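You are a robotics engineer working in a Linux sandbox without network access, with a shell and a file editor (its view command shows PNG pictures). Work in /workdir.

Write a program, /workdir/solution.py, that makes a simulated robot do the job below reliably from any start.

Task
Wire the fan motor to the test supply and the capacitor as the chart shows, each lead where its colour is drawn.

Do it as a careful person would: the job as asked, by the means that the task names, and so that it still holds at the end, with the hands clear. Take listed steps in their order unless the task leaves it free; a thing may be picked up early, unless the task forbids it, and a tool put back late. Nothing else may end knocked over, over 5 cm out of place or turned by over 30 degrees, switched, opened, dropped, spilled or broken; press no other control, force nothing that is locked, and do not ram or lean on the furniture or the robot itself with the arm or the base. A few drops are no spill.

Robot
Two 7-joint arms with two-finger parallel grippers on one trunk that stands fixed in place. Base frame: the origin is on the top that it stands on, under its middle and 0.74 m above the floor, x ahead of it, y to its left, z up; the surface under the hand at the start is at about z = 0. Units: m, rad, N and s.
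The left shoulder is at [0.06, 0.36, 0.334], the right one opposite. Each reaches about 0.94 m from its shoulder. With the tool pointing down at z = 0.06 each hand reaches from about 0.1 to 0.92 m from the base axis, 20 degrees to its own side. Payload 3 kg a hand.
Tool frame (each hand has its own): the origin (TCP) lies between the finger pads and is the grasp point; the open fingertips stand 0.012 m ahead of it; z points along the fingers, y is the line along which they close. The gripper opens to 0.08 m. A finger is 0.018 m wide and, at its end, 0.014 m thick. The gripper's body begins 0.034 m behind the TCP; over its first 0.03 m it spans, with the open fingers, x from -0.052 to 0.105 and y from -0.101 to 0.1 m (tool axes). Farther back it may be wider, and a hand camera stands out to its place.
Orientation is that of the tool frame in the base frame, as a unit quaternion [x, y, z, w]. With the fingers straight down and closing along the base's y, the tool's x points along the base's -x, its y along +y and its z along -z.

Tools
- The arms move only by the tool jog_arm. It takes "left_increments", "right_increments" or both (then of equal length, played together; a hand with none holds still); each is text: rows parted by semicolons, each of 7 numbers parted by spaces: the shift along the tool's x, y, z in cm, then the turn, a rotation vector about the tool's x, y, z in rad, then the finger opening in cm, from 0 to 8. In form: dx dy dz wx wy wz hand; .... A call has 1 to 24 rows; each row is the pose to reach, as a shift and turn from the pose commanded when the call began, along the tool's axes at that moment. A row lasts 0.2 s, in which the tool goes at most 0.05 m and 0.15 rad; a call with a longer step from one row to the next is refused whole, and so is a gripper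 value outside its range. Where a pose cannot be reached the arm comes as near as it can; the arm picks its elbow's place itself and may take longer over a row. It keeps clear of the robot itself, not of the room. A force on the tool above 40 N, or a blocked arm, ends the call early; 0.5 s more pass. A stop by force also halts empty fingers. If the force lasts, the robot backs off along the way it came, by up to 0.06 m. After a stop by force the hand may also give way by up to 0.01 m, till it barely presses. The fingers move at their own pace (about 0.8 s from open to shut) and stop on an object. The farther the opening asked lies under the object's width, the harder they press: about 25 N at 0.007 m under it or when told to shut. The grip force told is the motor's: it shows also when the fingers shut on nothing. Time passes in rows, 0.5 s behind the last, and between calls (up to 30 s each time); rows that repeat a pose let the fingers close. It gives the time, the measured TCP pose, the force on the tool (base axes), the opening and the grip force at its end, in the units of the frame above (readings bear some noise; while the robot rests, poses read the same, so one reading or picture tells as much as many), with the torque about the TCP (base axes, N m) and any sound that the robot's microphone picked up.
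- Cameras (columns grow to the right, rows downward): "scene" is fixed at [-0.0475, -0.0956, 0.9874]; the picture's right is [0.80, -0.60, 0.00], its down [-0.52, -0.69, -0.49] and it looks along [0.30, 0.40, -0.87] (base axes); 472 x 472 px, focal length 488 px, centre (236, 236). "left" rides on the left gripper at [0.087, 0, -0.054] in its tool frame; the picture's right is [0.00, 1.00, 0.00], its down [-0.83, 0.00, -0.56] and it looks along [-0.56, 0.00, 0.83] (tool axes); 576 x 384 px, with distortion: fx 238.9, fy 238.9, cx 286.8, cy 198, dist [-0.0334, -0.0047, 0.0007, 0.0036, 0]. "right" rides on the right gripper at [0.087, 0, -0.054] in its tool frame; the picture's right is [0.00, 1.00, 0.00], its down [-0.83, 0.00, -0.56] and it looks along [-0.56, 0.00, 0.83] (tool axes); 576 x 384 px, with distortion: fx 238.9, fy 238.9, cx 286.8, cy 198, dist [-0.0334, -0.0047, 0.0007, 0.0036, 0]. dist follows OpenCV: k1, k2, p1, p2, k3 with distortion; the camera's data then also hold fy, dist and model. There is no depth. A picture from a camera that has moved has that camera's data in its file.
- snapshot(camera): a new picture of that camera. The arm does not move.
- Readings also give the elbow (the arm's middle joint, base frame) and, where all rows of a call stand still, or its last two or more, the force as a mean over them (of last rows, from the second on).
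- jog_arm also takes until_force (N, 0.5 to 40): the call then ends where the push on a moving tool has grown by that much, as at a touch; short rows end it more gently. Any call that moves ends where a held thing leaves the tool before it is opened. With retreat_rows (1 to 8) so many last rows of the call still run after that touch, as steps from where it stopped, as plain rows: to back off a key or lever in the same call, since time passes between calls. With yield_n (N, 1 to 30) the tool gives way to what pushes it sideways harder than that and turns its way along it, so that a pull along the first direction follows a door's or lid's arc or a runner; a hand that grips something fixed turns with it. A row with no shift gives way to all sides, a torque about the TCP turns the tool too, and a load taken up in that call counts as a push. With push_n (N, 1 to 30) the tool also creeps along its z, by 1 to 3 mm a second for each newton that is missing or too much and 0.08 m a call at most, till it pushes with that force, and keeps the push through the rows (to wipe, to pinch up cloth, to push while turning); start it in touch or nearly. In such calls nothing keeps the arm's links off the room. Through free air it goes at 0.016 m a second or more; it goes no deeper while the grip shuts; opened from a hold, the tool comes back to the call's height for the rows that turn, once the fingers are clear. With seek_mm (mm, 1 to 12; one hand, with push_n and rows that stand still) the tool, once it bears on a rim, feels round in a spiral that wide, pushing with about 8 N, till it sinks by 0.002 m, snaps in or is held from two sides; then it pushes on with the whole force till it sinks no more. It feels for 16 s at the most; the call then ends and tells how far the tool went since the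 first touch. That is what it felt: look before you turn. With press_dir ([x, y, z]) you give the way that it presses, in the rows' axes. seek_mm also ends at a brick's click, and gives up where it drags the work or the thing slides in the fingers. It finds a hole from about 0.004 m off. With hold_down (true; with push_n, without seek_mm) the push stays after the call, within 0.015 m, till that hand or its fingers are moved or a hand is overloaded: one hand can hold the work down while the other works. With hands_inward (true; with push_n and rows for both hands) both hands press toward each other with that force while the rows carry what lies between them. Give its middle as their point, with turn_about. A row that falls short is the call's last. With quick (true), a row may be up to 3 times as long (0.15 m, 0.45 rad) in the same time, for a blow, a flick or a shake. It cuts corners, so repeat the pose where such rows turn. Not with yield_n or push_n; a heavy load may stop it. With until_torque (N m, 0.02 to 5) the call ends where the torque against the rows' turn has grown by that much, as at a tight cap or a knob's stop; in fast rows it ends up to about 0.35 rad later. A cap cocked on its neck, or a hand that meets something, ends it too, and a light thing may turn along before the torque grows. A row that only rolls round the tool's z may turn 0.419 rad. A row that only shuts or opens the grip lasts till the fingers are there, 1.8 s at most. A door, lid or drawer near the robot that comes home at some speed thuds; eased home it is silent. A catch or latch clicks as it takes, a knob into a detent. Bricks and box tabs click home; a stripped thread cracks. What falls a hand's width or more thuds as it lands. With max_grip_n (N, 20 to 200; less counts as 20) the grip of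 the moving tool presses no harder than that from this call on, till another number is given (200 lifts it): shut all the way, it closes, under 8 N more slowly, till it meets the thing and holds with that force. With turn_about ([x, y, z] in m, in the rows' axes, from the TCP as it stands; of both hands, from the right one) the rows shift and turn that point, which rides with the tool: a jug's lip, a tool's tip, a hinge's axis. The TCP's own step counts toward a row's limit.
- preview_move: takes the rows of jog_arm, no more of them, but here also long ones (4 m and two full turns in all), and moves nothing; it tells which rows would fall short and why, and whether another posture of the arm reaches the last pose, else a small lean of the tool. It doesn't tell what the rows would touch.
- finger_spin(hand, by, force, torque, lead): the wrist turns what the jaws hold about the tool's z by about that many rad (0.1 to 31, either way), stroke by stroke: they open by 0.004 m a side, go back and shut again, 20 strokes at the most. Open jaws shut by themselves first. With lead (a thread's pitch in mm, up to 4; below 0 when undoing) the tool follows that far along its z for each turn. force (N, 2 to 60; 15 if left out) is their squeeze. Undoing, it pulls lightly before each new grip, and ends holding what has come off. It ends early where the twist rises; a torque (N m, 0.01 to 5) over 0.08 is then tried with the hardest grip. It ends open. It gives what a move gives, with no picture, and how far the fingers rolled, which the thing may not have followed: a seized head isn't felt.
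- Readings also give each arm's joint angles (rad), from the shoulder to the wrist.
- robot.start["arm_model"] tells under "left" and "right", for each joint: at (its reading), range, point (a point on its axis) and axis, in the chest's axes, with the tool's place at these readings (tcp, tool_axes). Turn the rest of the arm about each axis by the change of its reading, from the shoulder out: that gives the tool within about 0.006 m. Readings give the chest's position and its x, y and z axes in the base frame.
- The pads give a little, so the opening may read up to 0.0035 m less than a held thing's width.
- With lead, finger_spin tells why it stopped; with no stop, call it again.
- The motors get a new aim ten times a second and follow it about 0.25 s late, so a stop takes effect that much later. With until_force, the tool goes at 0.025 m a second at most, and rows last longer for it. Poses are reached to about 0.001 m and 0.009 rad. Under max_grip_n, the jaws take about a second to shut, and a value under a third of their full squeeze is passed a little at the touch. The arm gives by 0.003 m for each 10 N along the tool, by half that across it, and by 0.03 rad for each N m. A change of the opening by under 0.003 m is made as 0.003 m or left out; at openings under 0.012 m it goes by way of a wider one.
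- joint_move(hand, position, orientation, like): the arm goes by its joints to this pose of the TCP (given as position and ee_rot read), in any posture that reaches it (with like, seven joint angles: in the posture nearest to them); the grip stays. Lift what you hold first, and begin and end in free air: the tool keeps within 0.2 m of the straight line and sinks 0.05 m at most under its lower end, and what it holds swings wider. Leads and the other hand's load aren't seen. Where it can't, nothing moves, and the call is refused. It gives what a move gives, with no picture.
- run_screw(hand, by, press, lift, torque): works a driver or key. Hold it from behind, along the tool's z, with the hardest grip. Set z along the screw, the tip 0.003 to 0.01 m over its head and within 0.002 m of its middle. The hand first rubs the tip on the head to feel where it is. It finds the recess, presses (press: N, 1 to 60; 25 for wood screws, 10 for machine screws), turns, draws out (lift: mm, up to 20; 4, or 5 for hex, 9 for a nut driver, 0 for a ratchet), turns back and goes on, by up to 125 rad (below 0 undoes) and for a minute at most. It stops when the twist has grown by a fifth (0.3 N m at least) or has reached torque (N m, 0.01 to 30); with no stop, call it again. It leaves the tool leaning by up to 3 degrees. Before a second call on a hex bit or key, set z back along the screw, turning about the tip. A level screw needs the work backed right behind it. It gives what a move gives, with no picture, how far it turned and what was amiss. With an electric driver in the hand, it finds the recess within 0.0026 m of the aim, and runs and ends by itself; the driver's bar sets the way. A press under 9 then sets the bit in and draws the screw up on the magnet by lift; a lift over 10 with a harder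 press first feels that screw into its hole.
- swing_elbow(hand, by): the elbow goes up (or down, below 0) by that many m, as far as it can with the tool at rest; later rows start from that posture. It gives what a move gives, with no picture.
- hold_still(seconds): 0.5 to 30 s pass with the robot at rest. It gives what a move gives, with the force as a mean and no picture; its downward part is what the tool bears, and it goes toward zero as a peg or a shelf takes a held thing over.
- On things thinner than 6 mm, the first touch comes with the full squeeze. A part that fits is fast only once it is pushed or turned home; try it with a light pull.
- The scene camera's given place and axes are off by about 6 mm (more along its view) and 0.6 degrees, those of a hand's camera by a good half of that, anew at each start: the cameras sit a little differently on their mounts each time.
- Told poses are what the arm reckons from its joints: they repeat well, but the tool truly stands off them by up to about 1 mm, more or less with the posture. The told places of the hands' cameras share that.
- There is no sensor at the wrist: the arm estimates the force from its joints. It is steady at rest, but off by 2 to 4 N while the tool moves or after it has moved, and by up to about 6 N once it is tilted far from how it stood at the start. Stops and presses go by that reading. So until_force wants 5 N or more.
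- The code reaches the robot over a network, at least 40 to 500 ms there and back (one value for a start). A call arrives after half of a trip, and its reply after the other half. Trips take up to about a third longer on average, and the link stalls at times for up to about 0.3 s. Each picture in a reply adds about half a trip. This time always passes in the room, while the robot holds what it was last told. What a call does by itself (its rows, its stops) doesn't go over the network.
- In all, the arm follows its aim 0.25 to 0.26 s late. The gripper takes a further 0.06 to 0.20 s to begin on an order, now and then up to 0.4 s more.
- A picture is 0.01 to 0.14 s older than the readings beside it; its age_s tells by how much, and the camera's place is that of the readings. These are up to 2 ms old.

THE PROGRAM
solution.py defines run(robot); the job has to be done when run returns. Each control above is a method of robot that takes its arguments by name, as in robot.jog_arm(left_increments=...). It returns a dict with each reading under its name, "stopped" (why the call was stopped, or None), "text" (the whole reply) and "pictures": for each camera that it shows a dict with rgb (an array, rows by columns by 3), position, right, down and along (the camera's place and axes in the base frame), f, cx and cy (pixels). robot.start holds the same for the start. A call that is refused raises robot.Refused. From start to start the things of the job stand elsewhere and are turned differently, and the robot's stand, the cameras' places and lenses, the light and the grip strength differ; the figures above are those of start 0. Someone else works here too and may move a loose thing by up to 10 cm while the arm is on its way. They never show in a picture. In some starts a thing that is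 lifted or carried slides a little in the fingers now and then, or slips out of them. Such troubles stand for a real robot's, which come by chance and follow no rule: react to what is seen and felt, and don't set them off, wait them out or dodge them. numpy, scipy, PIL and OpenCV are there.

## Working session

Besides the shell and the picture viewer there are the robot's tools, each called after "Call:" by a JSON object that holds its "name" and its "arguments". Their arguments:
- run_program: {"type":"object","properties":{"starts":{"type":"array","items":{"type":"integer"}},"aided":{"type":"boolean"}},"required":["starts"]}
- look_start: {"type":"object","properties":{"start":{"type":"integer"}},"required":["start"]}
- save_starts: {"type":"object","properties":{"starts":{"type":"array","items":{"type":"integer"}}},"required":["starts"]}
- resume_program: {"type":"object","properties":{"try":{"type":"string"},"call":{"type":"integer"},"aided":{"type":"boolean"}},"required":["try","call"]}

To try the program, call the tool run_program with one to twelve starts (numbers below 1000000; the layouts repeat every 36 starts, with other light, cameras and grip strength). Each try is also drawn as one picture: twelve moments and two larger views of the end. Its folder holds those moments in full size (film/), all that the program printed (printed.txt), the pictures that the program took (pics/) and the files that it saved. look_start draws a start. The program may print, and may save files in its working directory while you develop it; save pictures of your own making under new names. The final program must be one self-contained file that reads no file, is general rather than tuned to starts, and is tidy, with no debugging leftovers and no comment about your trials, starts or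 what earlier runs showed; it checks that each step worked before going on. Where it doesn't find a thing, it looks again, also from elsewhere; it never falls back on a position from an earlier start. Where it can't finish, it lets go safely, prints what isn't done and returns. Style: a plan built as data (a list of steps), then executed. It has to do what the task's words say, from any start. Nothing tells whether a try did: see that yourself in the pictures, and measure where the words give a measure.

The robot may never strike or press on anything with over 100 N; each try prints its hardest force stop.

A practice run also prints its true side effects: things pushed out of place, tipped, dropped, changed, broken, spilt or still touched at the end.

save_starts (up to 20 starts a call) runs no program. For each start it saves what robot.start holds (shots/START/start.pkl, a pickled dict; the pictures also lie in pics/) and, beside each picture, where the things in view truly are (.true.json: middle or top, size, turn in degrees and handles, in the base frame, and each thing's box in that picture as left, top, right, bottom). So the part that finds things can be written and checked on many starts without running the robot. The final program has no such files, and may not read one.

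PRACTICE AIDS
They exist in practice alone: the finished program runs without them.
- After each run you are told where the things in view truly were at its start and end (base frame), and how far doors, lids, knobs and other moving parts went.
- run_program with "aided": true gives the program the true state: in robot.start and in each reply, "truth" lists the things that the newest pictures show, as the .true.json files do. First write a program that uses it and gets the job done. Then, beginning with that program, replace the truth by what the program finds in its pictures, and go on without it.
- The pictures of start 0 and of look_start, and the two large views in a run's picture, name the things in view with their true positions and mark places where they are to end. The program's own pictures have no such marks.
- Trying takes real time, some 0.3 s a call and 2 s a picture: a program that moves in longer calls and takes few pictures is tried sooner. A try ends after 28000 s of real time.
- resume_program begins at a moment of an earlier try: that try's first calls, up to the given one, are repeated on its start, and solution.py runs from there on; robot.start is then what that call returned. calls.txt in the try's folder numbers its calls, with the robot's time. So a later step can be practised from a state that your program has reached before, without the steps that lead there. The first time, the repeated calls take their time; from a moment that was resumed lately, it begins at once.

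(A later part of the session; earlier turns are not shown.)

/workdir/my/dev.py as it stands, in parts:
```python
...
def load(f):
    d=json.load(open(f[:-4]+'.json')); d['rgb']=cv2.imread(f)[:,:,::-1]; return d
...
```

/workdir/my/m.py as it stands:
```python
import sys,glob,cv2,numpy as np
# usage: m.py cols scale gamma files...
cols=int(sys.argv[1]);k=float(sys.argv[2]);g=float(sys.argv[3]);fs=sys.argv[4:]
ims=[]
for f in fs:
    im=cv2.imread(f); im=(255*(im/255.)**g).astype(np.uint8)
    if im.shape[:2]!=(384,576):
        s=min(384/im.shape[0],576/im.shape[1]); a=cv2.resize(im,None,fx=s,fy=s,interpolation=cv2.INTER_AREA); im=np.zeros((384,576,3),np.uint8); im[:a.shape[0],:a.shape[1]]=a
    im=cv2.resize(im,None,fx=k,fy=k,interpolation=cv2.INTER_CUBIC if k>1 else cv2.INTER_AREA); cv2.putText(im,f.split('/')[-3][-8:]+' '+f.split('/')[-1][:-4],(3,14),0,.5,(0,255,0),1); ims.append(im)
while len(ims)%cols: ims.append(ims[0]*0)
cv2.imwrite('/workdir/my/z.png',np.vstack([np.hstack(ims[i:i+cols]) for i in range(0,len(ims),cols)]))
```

View /workdir/runs/022_start8/film.png

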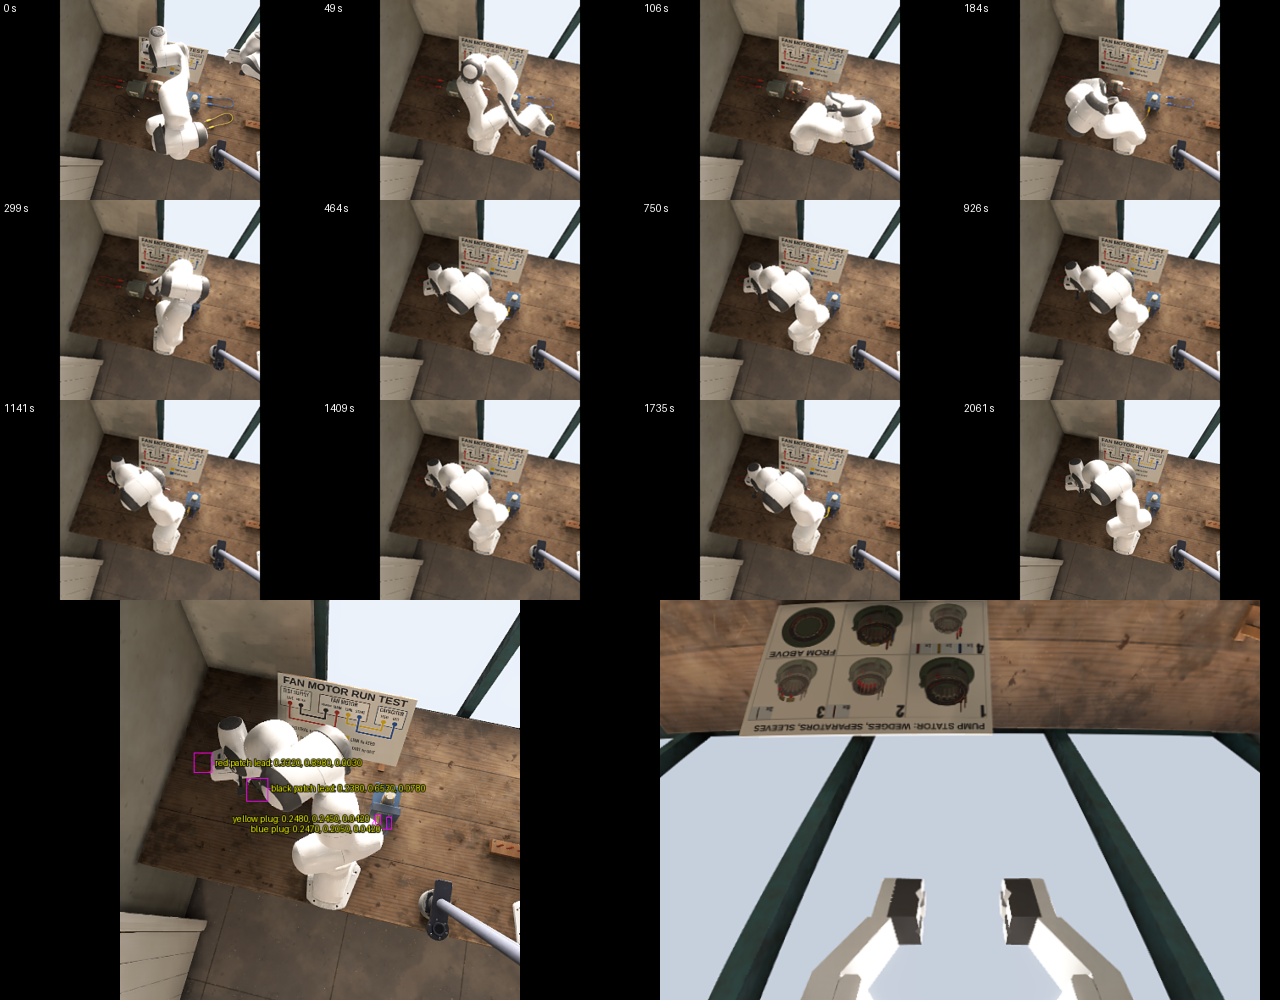

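```bash
cd /workdir; cat src/vision.py src/leads.py src/panels.py
```

```text
# ---------------------------------------------------------------- pictures

class View:
    """A hand camera's picture; mount corrects the camera's told place and axes."""

    def __init__(self, picture, mount=np.zeros(6)):
        self.rgb = np.asarray(picture["rgb"], np.float32)
        self.told_axes = Rotation.from_matrix(np.array([picture[k] for k in ("right", "down", "along")]).T).as_matrix()
        self.told_position = np.array(picture["position"], float)
        self.focal = np.array([picture["f"], picture.get("fy", picture["f"])])
        self.centre = np.array([picture["cx"], picture["cy"]]) - 0.5
        self.lens = np.array(picture.get("dist", np.zeros(5)), float)
        self.correct(mount)

    def correct(self, mount):
        self.position = self.told_position + self.told_axes @ mount[:3]
        self.axes = self.told_axes @ Rotation.from_rotvec(mount[3:]).as_matrix()

    def bend(self, xy):
        k1, k2, p1, p2, k3 = self.lens
        x, y = xy[..., 0], xy[..., 1]
        r2 = np.minimum(x * x + y * y, 3.0)
        k = 1 + r2 * (k1 + r2 * (k2 + r2 * k3))
        return np.stack([x * k + 2 * p1 * x * y + p2 * (r2 + 2 * x * x),
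                         y * k + 2 * p2 * x * y + p1 * (r2 + 2 * y * y)], -1)

    def project(self, points):
        local = (points - self.position) @ self.axes
        return self.bend(local[..., :2] / np.maximum(local[..., 2:], 1e-4)) * self.focal + self.centre

    def rays(self, pixels):
        bent = (np.asarray(pixels, float) - self.centre) / self.focal
        xy = bent.copy()
        for _ in range(10):
            xy += bent - self.bend(xy)
        return np.concatenate([xy, np.ones_like(xy[..., :1])], -1) @ self.axes.T

    def on_plane(self, pixels, point, normal):
        rays = self.rays(pixels)
        return self.position + rays * ((point - self.position) @ normal / (rays @ normal))[..., None]

    def sample(self, image, points, outside=np.nan):
        """The image's values where the points show in it."""
        pixels = np.clip(self.project(points), -10, 5000).astype(np.float32)
        flat = pixels.reshape(-1, 2)
        flat = np.resize(flat, (len(flat) // 1000 + 1, 1000, 2))
        values = cv2.remap(image, flat, None, cv2.INTER_LINEAR, borderValue=(outside,) * 3)
        count = pixels.size // 2
        return values.reshape((-1,) + image.shape[2:])[:count].reshape(pixels.shape[:-1] + image.shape[2:])


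# ---------------------------------------------------------------- sockets

RING = 0.0097
SOCKET_HEIGHT = 0.042


def circle(radius, count, normal=EX):
    angle = np.arange(count) * 2 * PI / count
    return radius * (np.cos(angle)[:, None] * np.cross(EZ, normal) + np.sin(angle)[:, None] * EZ)


def whiteness(view):
    return np.log(view.rgb[..., 0] + view.rgb[..., 1] + 12)


def fit_ring(view, guess, normal=EX, reach=0.003):
    """The middle and radius of a socket's pale ring in the plane through the guess, and how much of it shows."""
    image = whiteness(view)
    spokes = circle(1.0, 48, normal)
    middle, radius = guess.copy(), RING
    for span in (reach, 0.0015):
        radii = radius + np.arange(-span - 0.001, span + 0.001, 0.0001)
        values = np.nan_to_num(view.sample(image, middle + spokes[:, None] * radii[:, None]), nan=9.0)
        slope = -ndimage.gaussian_filter1d(np.exp(values), 4, axis=1, order=1)[:, 10:-10]
        peak = slope.argmax(1) + 10
        rows = np.arange(len(spokes))
        clear = (values[rows, peak - 10] - values[rows, peak + 9] > 0.25) & (values.max(1) < 8)
        if clear.sum() < 12:
            return None
        design, found = np.c_[spokes[clear] @ np.cross(EZ, normal), spokes[clear, 2], np.ones(clear.sum())], radii[peak][clear]
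        weight = np.ones(len(found))
        for scale in (0.001, 0.0007, 0.0005, 0.0003, 0.0003, 0.0003):
            fit = np.linalg.lstsq(design * weight[:, None], found * weight, rcond=None)[0]
            weight = 1 / (1 + ((design @ fit - found) / scale) ** 2)
        middle, radius = middle + fit[0] * np.cross(EZ, normal) + fit[1] * EZ, fit[2]
    return middle, radius, (np.abs(design @ fit - found) < 0.0005).sum() / len(spokes)


def find_rings(view, low, high):
    """Pale rings with a dark hole on upright faces that look toward the robot, between two corners."""
    image = whiteness(view)
    x, y = np.meshgrid(np.arange(low[0], high[0], 0.001), np.arange(low[1], high[1], 0.001), indexing="ij")
    spots = np.stack([x, y, np.full_like(x, SOCKET_HEIGHT)], -1)
    pale = np.sort(view.sample(image, spots[:, :, None] + circle(0.65 * RING, 12)), -1)[..., 1]
    around = np.sort(view.sample(image, spots[:, :, None] + circle(1.3 * RING, 12)), -1)[..., -3]
    score = np.nan_to_num(np.minimum(pale - around, 1.5 * (pale - view.sample(image, spots))))
    score[-unit(view.position - spots)[..., 0] < 0.3] = 0
    rings = []
    for spot in spots[(score == ndimage.maximum_filter(score, 15)) & (score > 0.2)]:
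        ring = fit_ring(view, spot)
        if ring and ring[2] > 0.6 and abs(ring[1] / RING - 1) < 0.2 and all(norm(ring[0] - r[0]) > 0.01 for r in rings):
            rings.append(ring)
    return rings


# ---------------------------------------------------------------- leads

COLOURS = ("red", "black", "yellow", "blue")
PIN, BODY, BOOT, HALF, CABLE = 0.018, 0.028, 0.014, 0.0065, 0.003
BENCH = np.array([[-0.1, -0.16], [0.62, 1.0]])

# The outline of a plug's body, pin along x: points (x, y), their outward normals and their weights.
OUTLINE = np.array([(-x, s * HALF, 0, s, 1) for x in np.linspace(0.003, BODY - 0.003, 6) for s in (-1, 1)]
                   + [(0, y, 1, 0, 1.5) for y in (-0.004, 0, 0.004)]
                   + [(-BODY, y, -1, 0, 1) for y in (-0.006, 0.006)])


def ramp(value, low, high):
    return np.clip((value - low) / (high - low), 0, 1)


def on_bench(points):
    return ((points[..., :2] > BENCH[0]) & (points[..., :2] < BENCH[1])).all(-1)


def tints(view):
    """Log brightness, redness and blueness of each pixel."""
    rgb = cv2.GaussianBlur(view.rgb, (0, 0), 0.6) + 4
    return np.log(np.stack([rgb.sum(-1), rgb[..., 0] / rgb[..., 1], rgb[..., 2] / rgb[..., 1]], -1))


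def colour_maps(view):
    """How much each pixel looks like each lead, judged against the bench's wood; "light" is its brightness."""
    tint = tints(view)
    pixels = np.stack(np.meshgrid(np.arange(0, tint.shape[1], 6), np.arange(0, tint.shape[0], 6)), -1)
    sparse = tint[::6, ::6]
    wood = (on_bench(view.on_plane(pixels, np.zeros(3), EZ)) & (view.rays(pixels)[..., 2] < -0.3)
            & (np.abs(sparse[..., 1] - sparse[..., 2] - 0.55) < 0.3))
    light, red, blue = np.moveaxis(tint - np.median(sparse[wood] if wood.any() else sparse[0], 0), -1, 0)
    cold = blue - red
    maps = {"red": ramp(red + np.minimum(blue, 0), 0.2, 0.7),
            "yellow": ramp((-blue - np.maximum(red, 0)) + 0.8 * ramp(light, 0.3, 0.7) * ramp(-blue - red, -0.05, 0.15), 0.25, 0.9),
            "blue": ramp(cold, 0.6, 1.2),
            "black": ramp(cold, 0.08, 0.36) * ramp(cold, 0.95, 0.7) * ramp(light, 0.6, 0.2),
            "light": light}
    return {name: image.astype(np.float32) for name, image in maps.items()}


def place(spots, points):
    """Points given in a plug's frame, for plugs that lie at spots (x, y, yaw)."""
    cos, sin = np.cos(spots[..., 2:]), np.sin(spots[..., 2:])
    x, y = spots[..., :1] + cos * points[:, 0] - sin * points[:, 1], spots[..., 1:2] + sin * points[:, 0] + cos * points[:, 1]
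    return np.stack([x, y, np.full_like(x, HALF)], -1)


def outline_match(view, image, spots, blur):
    """For plugs at the spots: how well a colour ends at each point of their outlines."""
    edge = place(spots, OUTLINE)
    normal = place(spots, OUTLINE[:, :2] + OUTLINE[:, 2:4]) - edge
    edge[..., 2] -= HALF * np.sign(np.einsum("...i,...i", normal, view.position - edge))
    return sum(view.sample(image, edge - normal * d, 0.0) - view.sample(image, edge + normal * d, 1.0)
               for d in (blur, 2 * blur)) / 2


def pin_match(view, light, image, spots):
    """How much a bright pin, not a coloured cable, stands out before plugs at the spots."""
    points = place(spots, grid((0.006, 0.009, 0.012, 0.015), (-0.0045, -0.0012, 0, 0.0012, 0.0045)))
    bright, coloured = (view.sample(values, points, 0.0).reshape(spots.shape[:-1] + (4, 5)) for values in (light, image))
    shine = np.tanh(2 * (bright[..., 1:4].mean(-1) - (bright[..., 0] + bright[..., 4]) / 2).clip(0))
    return (shine - 1.5 * ramp(coloured.mean(-1), 0.25, 0.55)).mean(-1)


def fit_plug(view, maps, colour, middle, yaws=np.arange(48) * PI / 24, reach=0.002):
    """The spot of the plug whose body lies about the middle, and how sure that is."""
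    blur = max(0.001, 0.9 * norm(view.position - np.r_[middle, 0]) / view.focal[0])
    boot = np.array([(-BODY - 0.004, 0), (-BODY - 0.008, 0), (-BODY - 0.012, 0)])

    def matches(spots, blur):
        return (outline_match(view, maps[colour], spots, blur), pin_match(view, maps["light"], maps[colour], spots),
                view.sample(maps[colour], place(spots, boot), 0.0).mean(-1))

    def best(spots, blur):
        outline, pin, tail = matches(spots, blur)
        return spots[(np.average(outline, 1, OUTLINE[:, 4]) + 0.3 * pin + 0.3 * tail).argmax()]

    x, y, yaw = grid(np.arange(-0.009, 0.01, 0.003) + BODY / 2, np.arange(-reach, reach + 0.001, 0.002), yaws).T
    spot = best(np.c_[middle + x[:, None] * np.c_[np.cos(yaw), np.sin(yaw)] + y[:, None] * np.c_[-np.sin(yaw), np.cos(yaw)], yaw],
                max(blur, 0.0015))
    for size in (1, 0.5, 0.5, 0.25, 0.12):
        spot = best(spot + grid(*[np.arange(-2, 3)] * 3) * [0.0012, 0.0012, 0.06] * size, blur)
    outline, pin, tail = matches(spot, blur)
    sides = min(outline[OUTLINE[:, 3] == side].mean() for side in (-1, 1))
    return spot, 0.5 * sides + 0.25 * (outline[OUTLINE[:, 2] == 1].mean() + pin + tail) - 0.1


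def find_plugs(view, maps, colour, hidden, least=0.5):
    """The spots (x, y, yaw) of the plugs of a colour that lie on the bench, surest first."""
    x, y = np.meshgrid(np.arange(*BENCH[:, 0], 0.002), np.arange(*BENCH[:, 1], 0.002), indexing="ij")
    points = np.stack([x, y, np.full_like(x, HALF)], -1)
    image = (view.sample(maps[colour], points, 0.0) * (unit(view.position - points)[..., 2] > 0.58)).astype(np.float32)
    thick = cv2.GaussianBlur(image, (0, 0), 2) - 0.7 * cv2.GaussianBlur(image, (0, 0), 7)
    peaks = np.argwhere((thick == ndimage.maximum_filter(thick, 9)) & (thick > 0.15))
    peaks = sorted(peaks[~hidden(points[peaks[:, 0], peaks[:, 1]])], key=lambda peak: -thick[tuple(peak)])
    plugs = []
    for spot, sure in sorted((fit_plug(view, maps, colour, points[i, j, :2]) for i, j in peaks[:12]), key=lambda fit: -fit[1]):
        if sure > least and all(norm(middle_of(spot) - middle_of(known)) > 0.012 for known, _ in plugs):
            plugs.append((spot, sure))
    return plugs


def middle_of(spot):
    return place(spot, np.array([(-BODY / 2, 0)]))[0]


def cable_match(view, image, spots):
    """How well a cable shows at the spots (x, y, yaw), running along their yaw."""
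    points = place(spots, grid((-0.004, 0, 0.004), (-0.006, 0, 0.006))) - (HALF - CABLE) * EZ
    values = view.sample(image, points, 0.0).reshape(spots.shape[:-1] + (3, 3))
    return (values[..., 1] - (values[..., 0] + values[..., 2]) / 2).mean(-1)


def trace_cable(view, image, spot):
    """Spots a centimetre apart along the cable that leaves a plug's boot, as far as it shows; they point to the plug."""
    trails = np.r_[place(spot, np.array([(-BODY - BOOT, 0)]))[0, :2], spot[2]][None, None]
    scores, bends = np.zeros((1, 1)), np.linspace(-0.45, 0.45, 13)
    for _ in range(28):
        last = np.repeat(trails[:, -1], len(bends), 0)
        bend = np.tile(bends, len(trails))
        way = last[:, 2] + bend / 2
        steps = last + np.c_[-0.01 * np.cos(way), -0.01 * np.sin(way), bend]
        total = np.repeat(scores[:, -1], len(bends)) + cable_match(view, image, steps) - 0.09 - 0.6 * bend ** 2
        order = np.argsort(-total)
        kept = order[np.sort(np.unique(np.round(steps[order] / [0.0012, 0.0012, 0.1]), axis=0, return_index=True)[1])[:60]]
        trails = np.concatenate([trails[kept // len(bends)], steps[kept, None]], 1)
        scores = np.c_[scores[kept // len(bends)], total[kept]]
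    best, end = np.unravel_index(scores.argmax(), scores.shape)
    return trails[best, 1:end + 1]


def fit_cable(view, image, spot):
    """The spot on a cable that is nearest to the given one, and how sure that is."""
    side, bend = grid(np.arange(-0.02, 0.021, 0.001), np.arange(-0.5, 0.51, 0.05)).T
    spots = spot + np.c_[-side * np.sin(spot[2]), side * np.cos(spot[2]), bend]
    along = np.c_[np.cos(spots[:, 2]), np.sin(spots[:, 2]), 0 * side]
    match = np.mean([cable_match(view, image, spots + along * step) for step in (-0.012, 0, 0.012)], 0)
    best = (match - 8 * np.abs(side) - 0.1 * np.abs(bend)).argmax()
    return spots[best], 1.5 * match[best]


# ---------------------------------------------------------------- the three panels

# The sockets from left to right, as the chart draws them too: name, panel and offset from the panel's middle.
SOCKETS = (("LIVE", 0, 0.02), ("NEUTRAL", 0, -0.02),
           ("COMMON", 1, 0.06), ("MAIN", 1, 0.02), ("LINK", 1, -0.02), ("START", 1, -0.06),
           ("FEED", 2, 0.02), ("OUT", 2, -0.02))
NAMES, PANEL, ALONG = (np.array(column) for column in zip(*SOCKETS))
PANEL_GAPS = np.array([0.155, 0.0, -0.265])
PAD_CORNER = np.array([0.009, 0.0087, -0.0058])


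def socket_places(panels):
    """The mouths of the sockets, from the (x, y) of the panels' faces."""
    return np.c_[panels[PANEL, 0], panels[PANEL, 1] + ALONG, np.full(len(PANEL), SOCKET_HEIGHT)]


def match_panels(rings):
    """Rough places of the panels that explain most rings, and how many sockets were seen."""
    pattern = socket_places(np.c_[np.zeros(3), PANEL_GAPS])[:, :2]
    shifts = (rings[:, None, :2] - pattern).reshape(-1, 2)
    near = norm(shifts[:, None, None] + pattern[:, None] - rings[:, :2]) < 0.015
    best = (near.any(2).sum(1) + 0.01 * near.sum((1, 2))).argmax()
    sockets, seen = np.nonzero(near[best])
    return (rings[seen, :2] - pattern[sockets]).mean(0) + np.c_[np.zeros(3), PANEL_GAPS], len(set(sockets))


def sight_sockets(view, panels):
    """The sockets whose rings show clearly near their expected places, as (number, pixel)."""
    sightings = []
    for number, mouth in enumerate(socket_places(panels)):
        if unit(mouth - view.position)[0] > 0.3 and norm(mouth - view.position) < 0.45:
            ring = fit_ring(view, mouth, reach=0.004)
            ring = ring and fit_ring(view, ring[0])
            if ring and ring[2] > 0.75 and abs(ring[1] / RING - 1) < 0.15:
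                sightings.append((number, view.project(ring[0])))
    return sightings


def sight_pads(view, position, axes, opening):
    """The corners where the dark pads meet the white fingers, as (point, pixel)."""
    image, sightings = whiteness(view), []
    for side in (-1, 1):
        corner = (PAD_CORNER + EY * opening / 2) * [1, side, 1]
        edges = np.r_[np.linspace(0.002, 0.015, 8)[:, None] * EZ, np.linspace(0.002, 0.012, 8)[:, None] * -EX]
        spot, across = corner, EY * side * 0.0007
        for step in (0.0005, 0.0001):
            spots = spot + grid(np.arange(-26, 27), np.arange(-26, 27), [0]) * step
            points = spots[:, None] + edges
            rise = (view.sample(image, position + (points + across) @ axes.T, 0.0)
                    - view.sample(image, position + (points - across) @ axes.T, 9.0))
            score = np.sqrt(np.maximum(rise, 0)).reshape(-1, 2, 8).mean(2).prod(1)
            spot = spots[score.argmax()]
        if score.max() > 0.3:
            sightings.append((position + axes @ corner, view.project(position + axes @ spot)))
    return sightings


def adjust(sightings, panels):
    """The panels' places and the cameras' mounts that best explain sightings (hand, view, socket or point, pixel)."""
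    def misses(values):
        mounts, places = dict(zip(HANDS, values[:12].reshape(2, 6))), values[12:].reshape(3, 2)
        mouths, out = socket_places(places), []
        for hand, view, seen, pixel in sightings:
            view.correct(mounts[hand])
            point = seen if np.ndim(seen) else mouths[seen]
            out.append((view.project(point) - pixel) / (0.1 + 0.06 / norm(point - view.position)))
        return np.concatenate(out + [values[:12] / np.tile([0.0035] * 3 + [0.006] * 3, 2),
                                     (places - panels).ravel() / 0.03])

    values = least_squares(misses, np.r_[np.zeros(12), panels.ravel()], loss="soft_l1", x_scale=0.003).x
    return values[12:].reshape(3, 2), dict(zip(HANDS, values[:12].reshape(2, 6)))


def easel_frame(panels):
    """The middle of the chart's lower edge, and its axes: x up the sheet, y to the left."""
    return np.r_[panels[1] + [0.151, -0.05], 0.14], turn(1, -np.radians(68))


def furniture(panels):
    """The fixed things round the panels, as obstacles."""
    supply, motor, capacitor = np.c_[panels, np.zeros(3)]
    return [Box((0, -0.055, 0), (0.078, 0.055, 0.126), supply), Box((0, -0.055, 0), (0.14, 0.055, 0.004), supply),
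            Box((0, -0.085, 0), (0.028, 0.085, 0.086), motor), Box((0, -0.085, 0), (0.14, 0.085, 0.004), motor),
            Box((0.04, -0.025, 0.04), (0.13, 0.064, 0.13), motor, round_about=1),
            Box((0.05, -0.025, 0), (0.12, 0.064, 0.06), motor), Box((0.08, -0.08, 0.08), (0.09, 0, 0.09), motor),
            Box((0, -0.049, 0), (0.028, 0.049, 0.086), capacitor), Box((0, -0.049, 0), (0.14, 0.049, 0.004), capacitor),
            Box((0.035, -0.019, 0), (0.073, 0.019, 0.118), capacitor, round_about=2),
            Box((0, -0.22, -0.02), (0.3, 0.22, 0), *easel_frame(panels)),
            Box((0.18, -0.225, 0), (0.33, -0.195, 0.15), motor), Box((0.18, 0.115, 0), (0.33, 0.145, 0.15), motor),
            Box((-2, 0.53, 0), (2, 1, 2), motor), Box((-0.09, -1.3, 0), (0.6, -0.62, 0.15), motor),
            Box((0.14, -1.3, 0), (0.6, -0.59, 0.27), motor)]


def read_chart(view, panels):
    """The colour that the chart draws at each socket, or None if its row of dots is not all seen."""
    origin, axes = easel_frame(panels)
    up, left = np.meshgrid(np.arange(0.01, 0.28, 0.001), np.arange(0.21, -0.21, -0.001), indexing="ij")
    tint = view.sample(tints(view), origin + np.stack([up, left, 0 * up], -1) @ axes.T)
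    light, red, blue = np.moveaxis(np.nan_to_num(tint - np.nanmedian(tint, (0, 1))), -1, 0)
    inks = {"red": red > 0.55, "yellow": (blue < -0.55) & (red < 0.45), "blue": blue - red > 0.6,
            "black": (light < -0.65) & (np.abs(red) < 0.25) & (np.abs(blue) < 0.25)}
    dots = []
    for colour, ink in inks.items():
        depth = ndimage.distance_transform_edt(ink)
        labels, count = ndimage.label(depth > 4.5)
        dots += [(*ndimage.center_of_mass(labels == i), colour) for i in range(1, count + 1) if depth[labels == i].max() < 11]
    for level, _, _ in dots:
        row = [colour for height, _, colour in sorted(dots, key=lambda dot: dot[1]) if abs(height - level) < 7]
        if sorted(row) == sorted(COLOURS * 2):
            return dict(zip(NAMES, row))
    return None
```

```bash
cd /workdir; grep -n "" runs/022_start8/log.txt | cut -c1-220 | sed -n '1,166p' | grep -v "DBG   route" | tail -n 50; cat my/pp.py; python my/pp.py runs/022_start8 2 1 16 17 18 19; grep -n -m3 -B8 -A2 "passed its limit\|stopped" runs/022_start8/calls.txt | cut -c1-250 | head -40; head -c 600 runs/022_start8/calls.txt
```

```text
117:DBG swing off left [ 0.01  0.25 -0.15  0.11 -0.46 -0.17  1.17]
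118:the left arm was stopped: stopped (left hand): the force on the tool passed its limit at 54 N (the readings are from after the stop); the commanded pose is now the measured one
119:DBG swing off left [ 0.27 -0.11 -0.4   0.31  0.07 -0.32 -0.2 ]
120:the left arm was stopped: stopped (left hand): the force on the tool passed its limit at 52 N (the readings are from after the stop); the commanded pose is now the measured one
121:DBG swing off left [-0.51  0.21  0.46  0.07 -0.61  0.03  1.99]
122:the left arm was stopped: stopped (left hand): the force on the tool passed its limit at 57 N (the readings are from after the stop); the commanded pose is now the measured one
123:the left arm was stopped: stopped (left hand): the force on the tool passed its limit at 60 N (the readings are from after the stop); the commanded pose is now the measured one
124:DBG swing off left [ 0.02 -0.11 -0.05  0.24 -0.29 -0.1  -0.79]
125:the left arm was stopped: stopped (left hand): the force on the tool passed its limit at 44 N (the readings are from after the stop); the commanded pose is now the measured one
126:DBG swing off left [-0.01 -0.05  0.04  0.21 -0.38 -0.08 -0.68]
127:the left arm was stopped: stopped (left hand): the force on the tool passed its limit at 61 N (the readings are from after the stop); the commanded pose is now the measured one
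128:DBG swing off left [ 0.17  0.05 -0.13  0.05 -0.23 -0.02 -0.39]
129:the left arm was stopped: stopped (left hand): the force on the tool passed its limit at 77 N (the readings are from after the stop); the commanded pose is now the measured one
130:DBG swing off left [-0.44  0.21  0.47 -0.01  0.67  0.21  0.95]
131:the left arm was stopped: stopped (left hand): the force on the tool passed its limit at 69 N (the readings are from after the stop); the commanded pose is now the measured one
132:DBG swing off left [-0.06  0.1   0.23  0.15 -1.32 -0.18 -1.33]
133:the left arm was stopped: stopped (left hand): the force on the tool passed its limit at 52 N (the readings are from after the stop); the commanded pose is now the measured one
134:DBG swing off left [ 0.3  -0.16 -0.44  0.34  0.24 -0.39 -0.05]
135:the left arm was stopped: stopped (left hand): the force on the tool passed its limit at 50 N (the readings are from after the stop); the commanded pose is now the measured one
136:DBG swing off left [ 0.39  0.16 -0.54  0.17 -0.23 -0.14  1.06]
137:the left arm was stopped: stopped (left hand): the force on the tool passed its limit at 60 N (the readings are from after the stop); the commanded pose is now the measured one
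138:DBG swing off left [-0.06 -0.33  0.04  0.83 -0.32 -0.84 -0.23]
139:the left arm was stopped: stopped (left hand): the force on the tool passed its limit at 49 N (the readings are from after the stop); the commanded pose is now the measured one
140:DBG swing off left [-0.09  0.13  0.06 -0.03 -0.59  0.24 -0.74]
141:the left arm was stopped: stopped (left hand): the force on the tool passed its limit at 48 N (the readings are from after the stop); the commanded pose is now the measured one
142:DBG swing off left [-0.55  0.32  0.83 -0.08  1.61  0.71  1.26]
143:the left arm was stopped: stopped (left hand): the force on the tool passed its limit at 49 N (the readings are from after the stop); the commanded pose is now the measured one
144:DBG swing off left [-0.11 -0.01  0.1   0.11 -0.37  0.02 -0.8 ]
145:the left arm was stopped: stopped (left hand): the force on the tool passed its limit at 51 N (the readings are from after the stop); the commanded pose is now the measured one
146:DBG swing off left [ 0.44  0.03 -0.57  0.38 -0.31 -0.43  0.01]
147:the left arm was stopped: stopped (left hand): the force on the tool passed its limit at 48 N (the readings are from after the stop); the commanded pose is now the measured one
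148:DBG swing off left [-0.23 -0.04  0.14  0.46 -0.47 -0.36 -0.54]
149:the left arm was stopped: stopped (left hand): the force on the tool passed its limit at 153 N (the readings are from after the stop); the commanded pose is now the measured one
150:DBG swing off left [-0.92  0.16  0.95  0.16 -0.15  0.03  2.19]
151:the left arm was stopped: stopped (left hand): the force on the tool passed its limit at 54 N (the readings are from after the stop); the commanded pose is now the measured one
152:the left arm was stopped: stopped (left hand): the force on the tool passed its limit at 62 N (the readings are from after the stop); the commanded pose is now the measured one
153:DBG swing off left [-0.   -0.15 -0.09  0.35 -0.08 -0.07  0.43]
154:the left arm was stopped: stopped (left hand): the force on the tool passed its limit at 50 N (the readings are from after the stop); the commanded pose is now the measured one
155:no loose red plug was found
156:the left arm was stopped: stopped (left hand): the force on the tool passed its limit at 51 N (the readings are from after the stop); the commanded pose is now the measured one
157:DBG swing off left [ 0.1  -0.08 -0.02  0.19 -0.27 -0.18 -0.46]
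158:the left arm was stopped: stopped (left hand): the force on the tool passed its limit at 51 N (the readings are from after the stop); the commanded pose is now the measured one
159:DBG swing off left [ 0.12  0.03 -0.14  0.05 -0.04  0.02  0.55]
160:the left arm was stopped: stopped (left hand): the force on the tool passed its limit at 48 N (the readings are from after the stop); the commanded pose is now the measured one
161:the left arm was stopped: stopped (left hand): the force on the tool passed its limit at 49 N (the readings are from after the stop); the commanded pose is now the measured one
162:DBG swing off left [ 0.03 -0.01 -0.01  0.13 -0.13 -0.1  -0.48]
163:the left arm was stopped: stopped (left hand): the force on the tool passed its limit at 49 N (the readings are from after the stop); the commanded pose is now the measured one
164:DBG swing off left [-0.01 -0.57 -0.12  1.07 -0.02 -0.91 -0.87]
165:the left arm was stopped: stopped (left hand): the force on the tool passed its limit at 40 N (the readings are from after the stop); the commanded pose is now the measured one
166:the left arm was stopped: stopped (left hand): the force on the tool passed its limit at 50 N (the readings are from after the stop); the commanded pose is now the measured one
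import sys,glob,subprocess
# usage: pp.py run cols scale n n n ...
r=sys.argv[1]; F=[glob.glob(f'/workdir/runs/{r}*/pics/{int(n):03d}_*.png')[0] for n in sys.argv[4:]]
subprocess.run(['python','/workdir/my/m.py',sys.argv[2],sys.argv[3],'.7']+F)
1 1.5 s jog_arm
2 3.0 s jog_arm
3 5.8 s joint_move
4 6.0 s snapshot
5 9.1 s joint_move
6 11.3 s joint_move
7 11.6 s snapshot
8 14.2 s joint_move
9 16.2 s joint_move
10 17.8 s joint_move
11 18.1 s snapshot
12 20.2 s joint_move
13 23.0 s joint_move
14 25.5 s joint_move
15 28.2 s joint_move
16 28.4 s snapshot
17 32.2 s joint_move
18 35.0 s joint_move
19 40.8 s jog_arm
20 45.5 s jog_arm
21 48.7 s jog_arm
22 48.9 s snapshot
23 54.3 s joint_move
24 57.3 s joint_move
25 59.5 s joint_move
26 59.8 s snapshot
27 63.4 s joint_move
28 65.8 s joint_move
29 66.0 s snapshot
30 74.4 s joint_move
31 76.3 s joiTraceback (most recent call last):
  File "/workdir/my/pp.py", line 3, in <module>
    r=sys.argv[1]; F=[glob.glob(f'/workdir/runs/{r}*/pics/{int(n):03d}_*.png')[0] for n in sys.argv[4:]]
                      ~~~~~~~~~~~~~~~~~~~~~~~~~~~~~~~~~~~~~~~~~~~~~~~~~~~~~~~~^^^
IndexError: list index out of range
```

```bash
cd /workdir; n=$(grep -n -m1 "passed its limit" runs/022_start8/log.txt | cut -d: -f1); head -n $((n+2)) runs/022_start8/log.txt | grep -v "DBG   route" | tail -n 32 | cut -c1-200; cat > my/sn.py <<'E'
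import sys,pickle,numpy as np,cv2,glob
# usage: sn.py run cols scale gamma n n n  -> my/z.png from snapNN.pkl
r=glob.glob('/workdir/runs/'+sys.argv[1]+'*')[0]; cols=int(sys.argv[2]); sc=float(sys.argv[3]); g=float(sys.argv[4])
ims=[]
for n in sys.argv[5:]:
    s=pickle.load(open(f'{r}/snap{int(n):02d}.pkl','rb'))
    im=(255*(np.asarray(s['pic']['rgb'])/255.)**g).astype(np.uint8)[...,::-1]
    im=cv2.resize(im,None,fx=sc,fy=sc,interpolation=cv2.INTER_CUBIC).copy()
    cv2.putText(im,f"{n} t{s['state']['time_s']:.0f}",(5,18),0,.6,(0,255,255),2); ims.append(im)
while len(ims)%cols: ims.append(0*ims[0])
cv2.imwrite('/workdir/my/z.png',np.vstack([np.hstack(ims[i:i+cols]) for i in range(0,len(ims),cols)]))
E
python my/sn.py 022_start8 2 1 .7 16 17 18 19; awk '$2>330 && $2<480' runs/022_start8/calls.txt | tr '\n' ';' | sed 's/jog_arm/j/g;s/joint_move/JM/g;s/snapshot/S/g' | cut -c1-1200
```

```text
DBG sweep True [-0.17  0.06  0.1  -0.02  0.18  0.01 -0.23] [0.262 0.278 0.129] None
DBG sweep True [-0.01 -0.12  0.07  0.04 -0.22 -0.05  0.27] [0.265 0.397 0.114] None
DBG sweep True [-0.06 -0.12  0.1   0.04 -0.23 -0.06  0.27] [0.215 0.473 0.085] None
   before inhand [ 1.9 -0.1  0.2] tilt 92 w 0.0119 t 172.4
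DBG push LINK [-0.8 -0.4  0.3] True : it sank and bears again, or is held from two sides; the comm
DBG note 11 
DBG note 12 blu(0.328,0.116,95)28 blu(0.379,0.122,95)28
GO blue(0.328,0.116,95) l0/10  -> socket cost 3.9 t 204 snap 12
DBG note 13 blu(0.327,0.116,96)28
DBG aim [-0.4 -0.1  1.3] 0.69
   grip inhand [ 1.7 -1.   0.8] tilt 90 w 0.0122 t 222.5
DBG sweep True [-0.1   0.19  0.08 -0.01 -0.09  0.19  0.01] [0.283 0.097 0.041] None
DBG sweep True [ 0.17 -0.09 -0.15 -0.02 -0.01 -0.1   0.07] [0.233 0.107 0.046] None
DBG sweep True [ 3.09  0.54 -3.02 -0.05 -0.24 -0.01  0.3 ] [0.204 0.161 0.078] None
DBG refused left [-0.84, -0.27, 1.7, 2.84, -2.32, -0.15, -2.86] [2.25, 0.26, -1.32, 2.8, -2.56, -0.16, -2.56] [0.018, 0.048] it found no way there; nothing moved
DBG sweep True [ 3.08  0.92 -3.01 -0.05 -0.25  0.02  0.31] [0.215 0.204 0.058] None
DBG refused left [-1.1, -0.47, 1.94, 2.78, -2.35, -0.28, -3.06] [1.97, 0.44, -1.07, 2.74, -2.6, -0.26, -2.74] [0.037, 0.012] it found no way there; nothing moved
   before inhand [ 1.4 -0.2  0.6] tilt 90 w 0.0119 t 241.6
DBG push OUT [-1.6  0.7  0.5] True : it sank and bears again, or is held from two sides; the comm
DBG note 14 blu(0.325,0.099,0)28
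GO blue(0.325,0.099,0) l1/6 skew -> socket cost 11.3 t 256 snap 14
DBG note 15 blu(0.325,0.099,1)28
DBG aim [0.1 0.4 1.3] 0.93
   grip inhand [-0.6  0.4  0.8] tilt 90 w 0.0122 t 272.8
DBG sweep True [-0.07  0.03  0.11 -0.03 -0.17  0.02  0.21] [0.243 0.114 0.106] None
DBG sweep True [-0.3   0.03  0.35 -0.03 -0.16  0.01  0.19] [0.192 0.167 0.098] None
DBG sweep True [-1.06  0.03  1.11 -0.02 -0.16  0.02  0.21] [0.205 0.242 0.1  ] None
DBG sweep True [-0.87 -0.09  0.96 -0.04 -0.31  0.04  0.4 ] [0.24  0.336 0.096] None
DBG sweep False [-0.51 -0.02  0.73 -0.1  -0.23 -0.1   0.42] [0.247 0.425 0.11 ] None
   before inhand [ 0.1 -0.1  1.3] tilt 95 w 0.0119 t 308.7
DBG push START [ 1.1 -0.6 -0.3] True : the force on the tool passed its limit at 90 N (the readings
DBG note 16 red(0.365,0.777,-87)10 red(0.313,0.775,-86)16 bla(0.169,0.602,-117)28 bla(0.122,0.625,-117)28
133 333.6 s JM;134 335.2 s JM;135 336.5 s j;136 336.8 s S;137 339.4 s j;138 341.2 s j;139 342.3 s j;140 342.6 s S;141 346.1 s j;142 348.5 s j;143 350.0 s JM;144 352.4 s j;145 355.2 s j;146 356.7 s JM;147 357.8 s j;148 358.1 s S;149 363.8 s j;150 365.0 s j;151 367.2 s j;152 369.5 s JM;153 371.2 s JM;154 371.4 s S;155 376.7 s JM;156 379.9 s JM;157 382.1 s JM;158 383.4 s j;159 383.7 s S;160 386.3 s j;161 388.1 s j;162 389.4 s j;163 389.7 s S;164 394.4 s j;165 395.8 s JM;166 398.6 s j;167 400.0 s JM;168 402.3 s j;169 402.6 s S;170 407.9 s j;171 409.0 s j;172 411.2 s j;173 415.1 s JM;174 417.2 s JM;175 421.3 s JM;176 423.6 s JM;177 425.9 s JM;178 427.6 s JM;179 430.1 s JM;180 433.1 s JM;181 435.4 s JM;182 436.8 s JM;183 438.1 s JM;184 439.2 s JM;185 441.1 s JM;186 442.9 s JM;187 444.6 s JM;188 447.0 s JM;189 448.8 s JM;190 450.8 s JM;191 453.4 s JM;192 456.1 s JM;193 458.8 s JM;194 460.3 s JM;195 462.0 s JM;196 463.9 s JM;197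 465.5 s JM;198 466.9 s JM;199 469.5 s JM;200 471.1 s JM;201 473.7 s JM;202 475.0 s JM;203 476.2 s JM;204 478.1 s JM;205 479.3 s JM;
```

View /workdir/my/z.png

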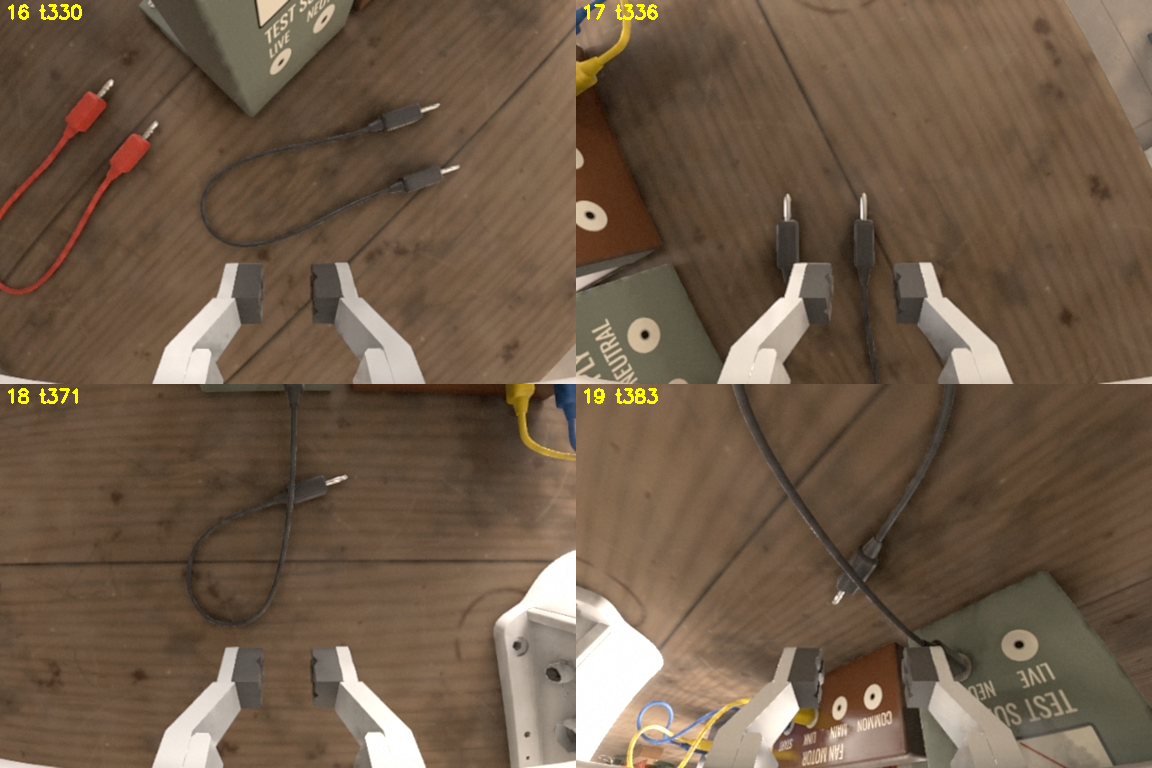

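```bash
cd /workdir; n=$(grep -n "DBG note 16" runs/022_start8/log.txt | cut -d: -f1); tail -n +$n runs/022_start8/log.txt | head -40 | cut -c1-200; grep -h "DBG push" runs/02[012]*/log.txt | cut -c1-130; cat runs/022_start8/printed.txt | tail -5 | cut -c1-600
```

```text
DBG note 16 red(0.365,0.777,-87)10 red(0.313,0.775,-86)16 bla(0.169,0.602,-117)28 bla(0.122,0.625,-117)28
DBG   route black [0.122 0.625 4.249] left 1 35 0.016 None cost 0.3 0.8 2.5 18
GO black(0.122,0.625,-117) l1/35  -> socket cost 3.6 t 330 snap 16
DBG note 17 red(0.365,0.777,-87)10 red(0.313,0.775,-86)16 bla(0.122,0.625,-117)28 bla(0.169,0.603,-118)28
DBG aim [-0.5  0.1  0. ] 1.08
   grip inhand [ 0.  -0.8  0.6] tilt 90 w 0.0122 t 342.3
DBG sweep True [-0.14 -0.17  0.1  -0.02 -0.2   0.1   0.15] [0.139 0.64  0.047] None
DBG sweep True [-0.23 -0.25  0.11 -0.02 -0.43  0.06  0.32] [0.154 0.632 0.048] None
DBG sweep True [-0.09 -0.07  0.03  0.01 -0.18 -0.02  0.12] [0.167 0.629 0.048] None
DBG sweep True [-0.08 -0.1  -0.03  0.04 -0.4  -0.08  0.29] [0.21  0.626 0.06 ] None
   before inhand [0.6 0.6 0.9] tilt 90 w 0.0122 t 357.8
DBG push NEUTRAL [0.7 0.9 0.4] True : it sank and bears again, or is held from two sides; the comm
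DBG note 18 bla(0.181,0.599,-75)28
DBG   route black [0.181 0.599 4.981] left 0 10 0.02 None cost 2.9 0.6 1.2 11
GO black(0.181,0.599,-75) l0/10 skew -> socket cost 5.2 t 371 snap 18
DBG note 19 bla(0.181,0.600,-70)28
DBG aim [-0.2  0.4  4.3] 0.79
   grip inhand [7. 1. 1.] tilt 90 w 0.0119 t 389.4
DBG sweep True [ 0.29 -0.   -0.33  0.02  0.16 -0.02 -0.18] [0.181 0.593 0.089] None
DBG sweep True [ 0.36 -0.02 -0.42  0.05  0.23 -0.01 -0.29] [0.211 0.549 0.086] None
   before inhand [6.9 0.3 0.3] tilt 90 w 0.0119 t 402.3
DBG push COMMON [-6.5 -0.5  0.7] True : it sank and bears again, or is held from two sides; the comm
DBG swing off left [ 0.06  0.17  0.06  0.01 -0.23 -0.11  0.46]
the left arm was stopped: stopped (left hand): the force on the tool passed its limit at 50 N (the readings are from after the stop); the commanded pose is now the measured one
DBG swing off left [ 0.31 -0.17 -0.21  0.3  -1.16 -0.49 -0.07]
the left arm was stopped: stopped (left hand): the force on the tool passed its limit at 64 N (the readings are from after the stop); the commanded pose is now the measured one
DBG swing off left [ 0.36 -0.02 -0.44  0.06 -0.69 -0.12  1.37]
the left arm was stopped: stopped (left hand): the force on the tool passed its limit at 48 N (the readings are from after the stop); the commanded pose is now the measured one
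DBG swing off left [ 0.04  0.07 -0.2   0.14 -0.57 -0.23  0.55]
the left arm was stopped: stopped (left hand): the force on the tool passed its limit at 50 N (the readings are from after the stop); the commanded pose is now the measured one
DBG swing off left [ 0.1   0.02 -0.11  0.15 -0.74 -0.32 -0.02]
the left arm was stopped: stopped (left hand): the force on the tool passed its limit at 55 N (the readings are from after the stop); the commanded pose is now the measured one
DBG swing off left [-0.1  -0.33 -0.11  0.76 -0.91 -0.75 -0.07]
the left arm was stopped: stopped (left hand): the force on the tool passed its limit at 52 N (the readings are from after the stop); the commanded pose is now the measured one
the left arm was stopped: stopped (left hand): the force on the tool passed its limit at 54 N (the readings are from after the stop); the commanded pose is now the measured one
DBG swing off left [ 0.18 -0.05 -0.15  0.17 -1.05 -0.14 -0.21]
the left arm was stopped: stopped (left hand): the force on the tool passed its limit at 58 N (the readings are from after the stop); the commanded pose is now the measured one
DBG swing off left [ 0.05 -0.03 -0.19  0.2  -0.33 -0.07  0.6 ]
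the left arm was stopped: stopped (left hand): the force on the tool passed its limit at 50 N (the readings are from after the stop); the commanded pose is now the measured one
DBG swing off left [ 0.05 -0.2   0.1   0.7  -1.55 -0.94 -1.46]
DBG push FEED [ 1.6 -0.7  0.2] True ): it sank and bears again, or is held from two sides; the com
DBG push OUT [-4.9 -0.9  1.7] False ): it sank and bears again, or is held from two sides; the com
DBG push OUT [-4.9 -1.   0.6] False : it sank and bears again, or is held from two sides; the comm
DBG push OUT [-5.8 -1.3  1.4] False ): it sank and bears again, or is held from two sides; the com
DBG push OUT [-5.4 -0.6  0.8] False ): it sank and bears again, or is held from two sides; the com
DBG push NEUTRAL [-2.  -0.2  0.3] True : it sank and bears again, or is held from two sides; the comm
DBG push COMMON [-3.   0.   0.5] True : it sank and bears again, or is held from two sides; the comm
DBG push LIVE [-2.5  0.   0.3] True : it sank and bears again, or is held from two sides; the comm
DBG push MAIN [-0.1 -0.1  0.2] True : it sank and bears again, or is held from two sides; the comm
DBG push FEED [-0.2 -0.5  0.5] True : it sank and bears again, or is held from two sides; the comm
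DBG push OUT [-0.4 -0.8  0.8] True : it sank and bears again, or is held from two sides; the comm
DBG push START [-4.4 -0.8  0.5] True : it sank and bears again, or is held from two sides; the comm
DBG push NEUTRAL [-1.4 -0.8  1.5] True : it sank and bears again, or is held from two sides; the comm
DBG push COMMON [-2.2 -0.5  0.6] True : it sank and bears again, or is held from two sides; the comm
DBG push FEED [ 3.  -0.9  0.2] True ): it sank and bears again, or is held from two sides; the com
DBG push LINK [ 1.3 -0.8 -0.4] True : it sank and bears again, or is held from two sides; the comm
DBG push OUT [-1.2 -1.3  0.2] True ): it sank and bears again, or is held from two sides; the com
DBG push NEUTRAL [-2.1 -1.1  0.6] True : it sank and bears again, or is held from two sides; the comm
DBG push COMMON [-2.5 -0.9  0.3] True : it sank and bears again, or is held from two sides; the comm
DBG push LIVE [-1.3 -0.3  0.3] True : it sank and bears again, or is held from two sides; the comm
DBG push MAIN [-0.7 -1.3  0.5] True : it sank and bears again, or is held from two sides; the comm
DBG push FEED [-7.7 -0.4  1. ] True ): it sank and bears again, or is held from two sides; the com
DBG push LINK [-1.3  0.4  0.7] True : it sank and bears again, or is held from two sides; the comm
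DBG push OUT [-1.5  0.2  0.3] True : it sank and bears again, or is held from two sides; the comm
DBG push NEUTRAL [-1.7  0.7  0.5] True : it sank and bears again, or is held from two sides; the comm
DBG push COMMON [-1.5 -0.2  0.8] True : it sank and bears again, or is held from two sides; the comm
DBG push LIVE [-1.5  0.5  0.4] True : it sank and bears again, or is held from two sides; the comm
DBG push MAIN [-7.2  0.1  1.6] True : it sank and bears again, or is held from two sides; the comm
DBG push FEED [-0.5 -0.4  0.3] True : it sank and bears again, or is held from two sides; the comm
DBG push LINK [4.4 0.3 1.8] True : the force on the tool passed its limit at 61 N (the readings
DBG push OUT [-2.9 -0.1  0.3] True : it sank and bears again, or is held from two sides; the comm
DBG push START [-2.7  0.1 -1.2] True : it sank and bears again, or is held from two sides; the comm
DBG push NEUTRAL [-1.2  0.6  0.4] True : it sank and bears again, or is held from two sides; the comm
DBG push COMMON [-2.3  0.4  1. ] True : it sank and bears again, or is held from two sides; the comm
DBG push LIVE [-1.4  0.5  0.5] True : it sank and bears again, or is held from two sides; the comm
DBG push MAIN [-5.6  0.5  0.8] True : it sank and bears again, or is held from two sides; the comm
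DBG push FEED [0.3 0.  0.6] True : it sank and bears again, or is held from two sides; the comm
DBG push LINK [-0.8 -0.4  0.3] True : it sank and bears again, or is held from two sides; the comm
DBG push OUT [-1.6  0.7  0.5] True : it sank and bears again, or is held from two sides; the comm
DBG push START [ 1.1 -0.6 -0.3] True : the force on the tool passed its limit at 90 N (the readings
DBG push NEUTRAL [0.7 0.9 0.4] True : it sank and bears again, or is held from two sides; the comm
DBG push COMMON [-6.5 -0.5  0.7] True : it sank and bears again, or is held from two sides; the comm
  File "src/task", line 154, in run
  File "src/motion", line 255, in park
  File "src/motion", line 234, in travel
  File "src/motion", line 219, in swing
<run_path>.Trouble: the left arm was stopped: stopped (left hand): the force on the tool passed its limit at 49 N (the readings are from after the stop); the commanded pose is now the measured one
```

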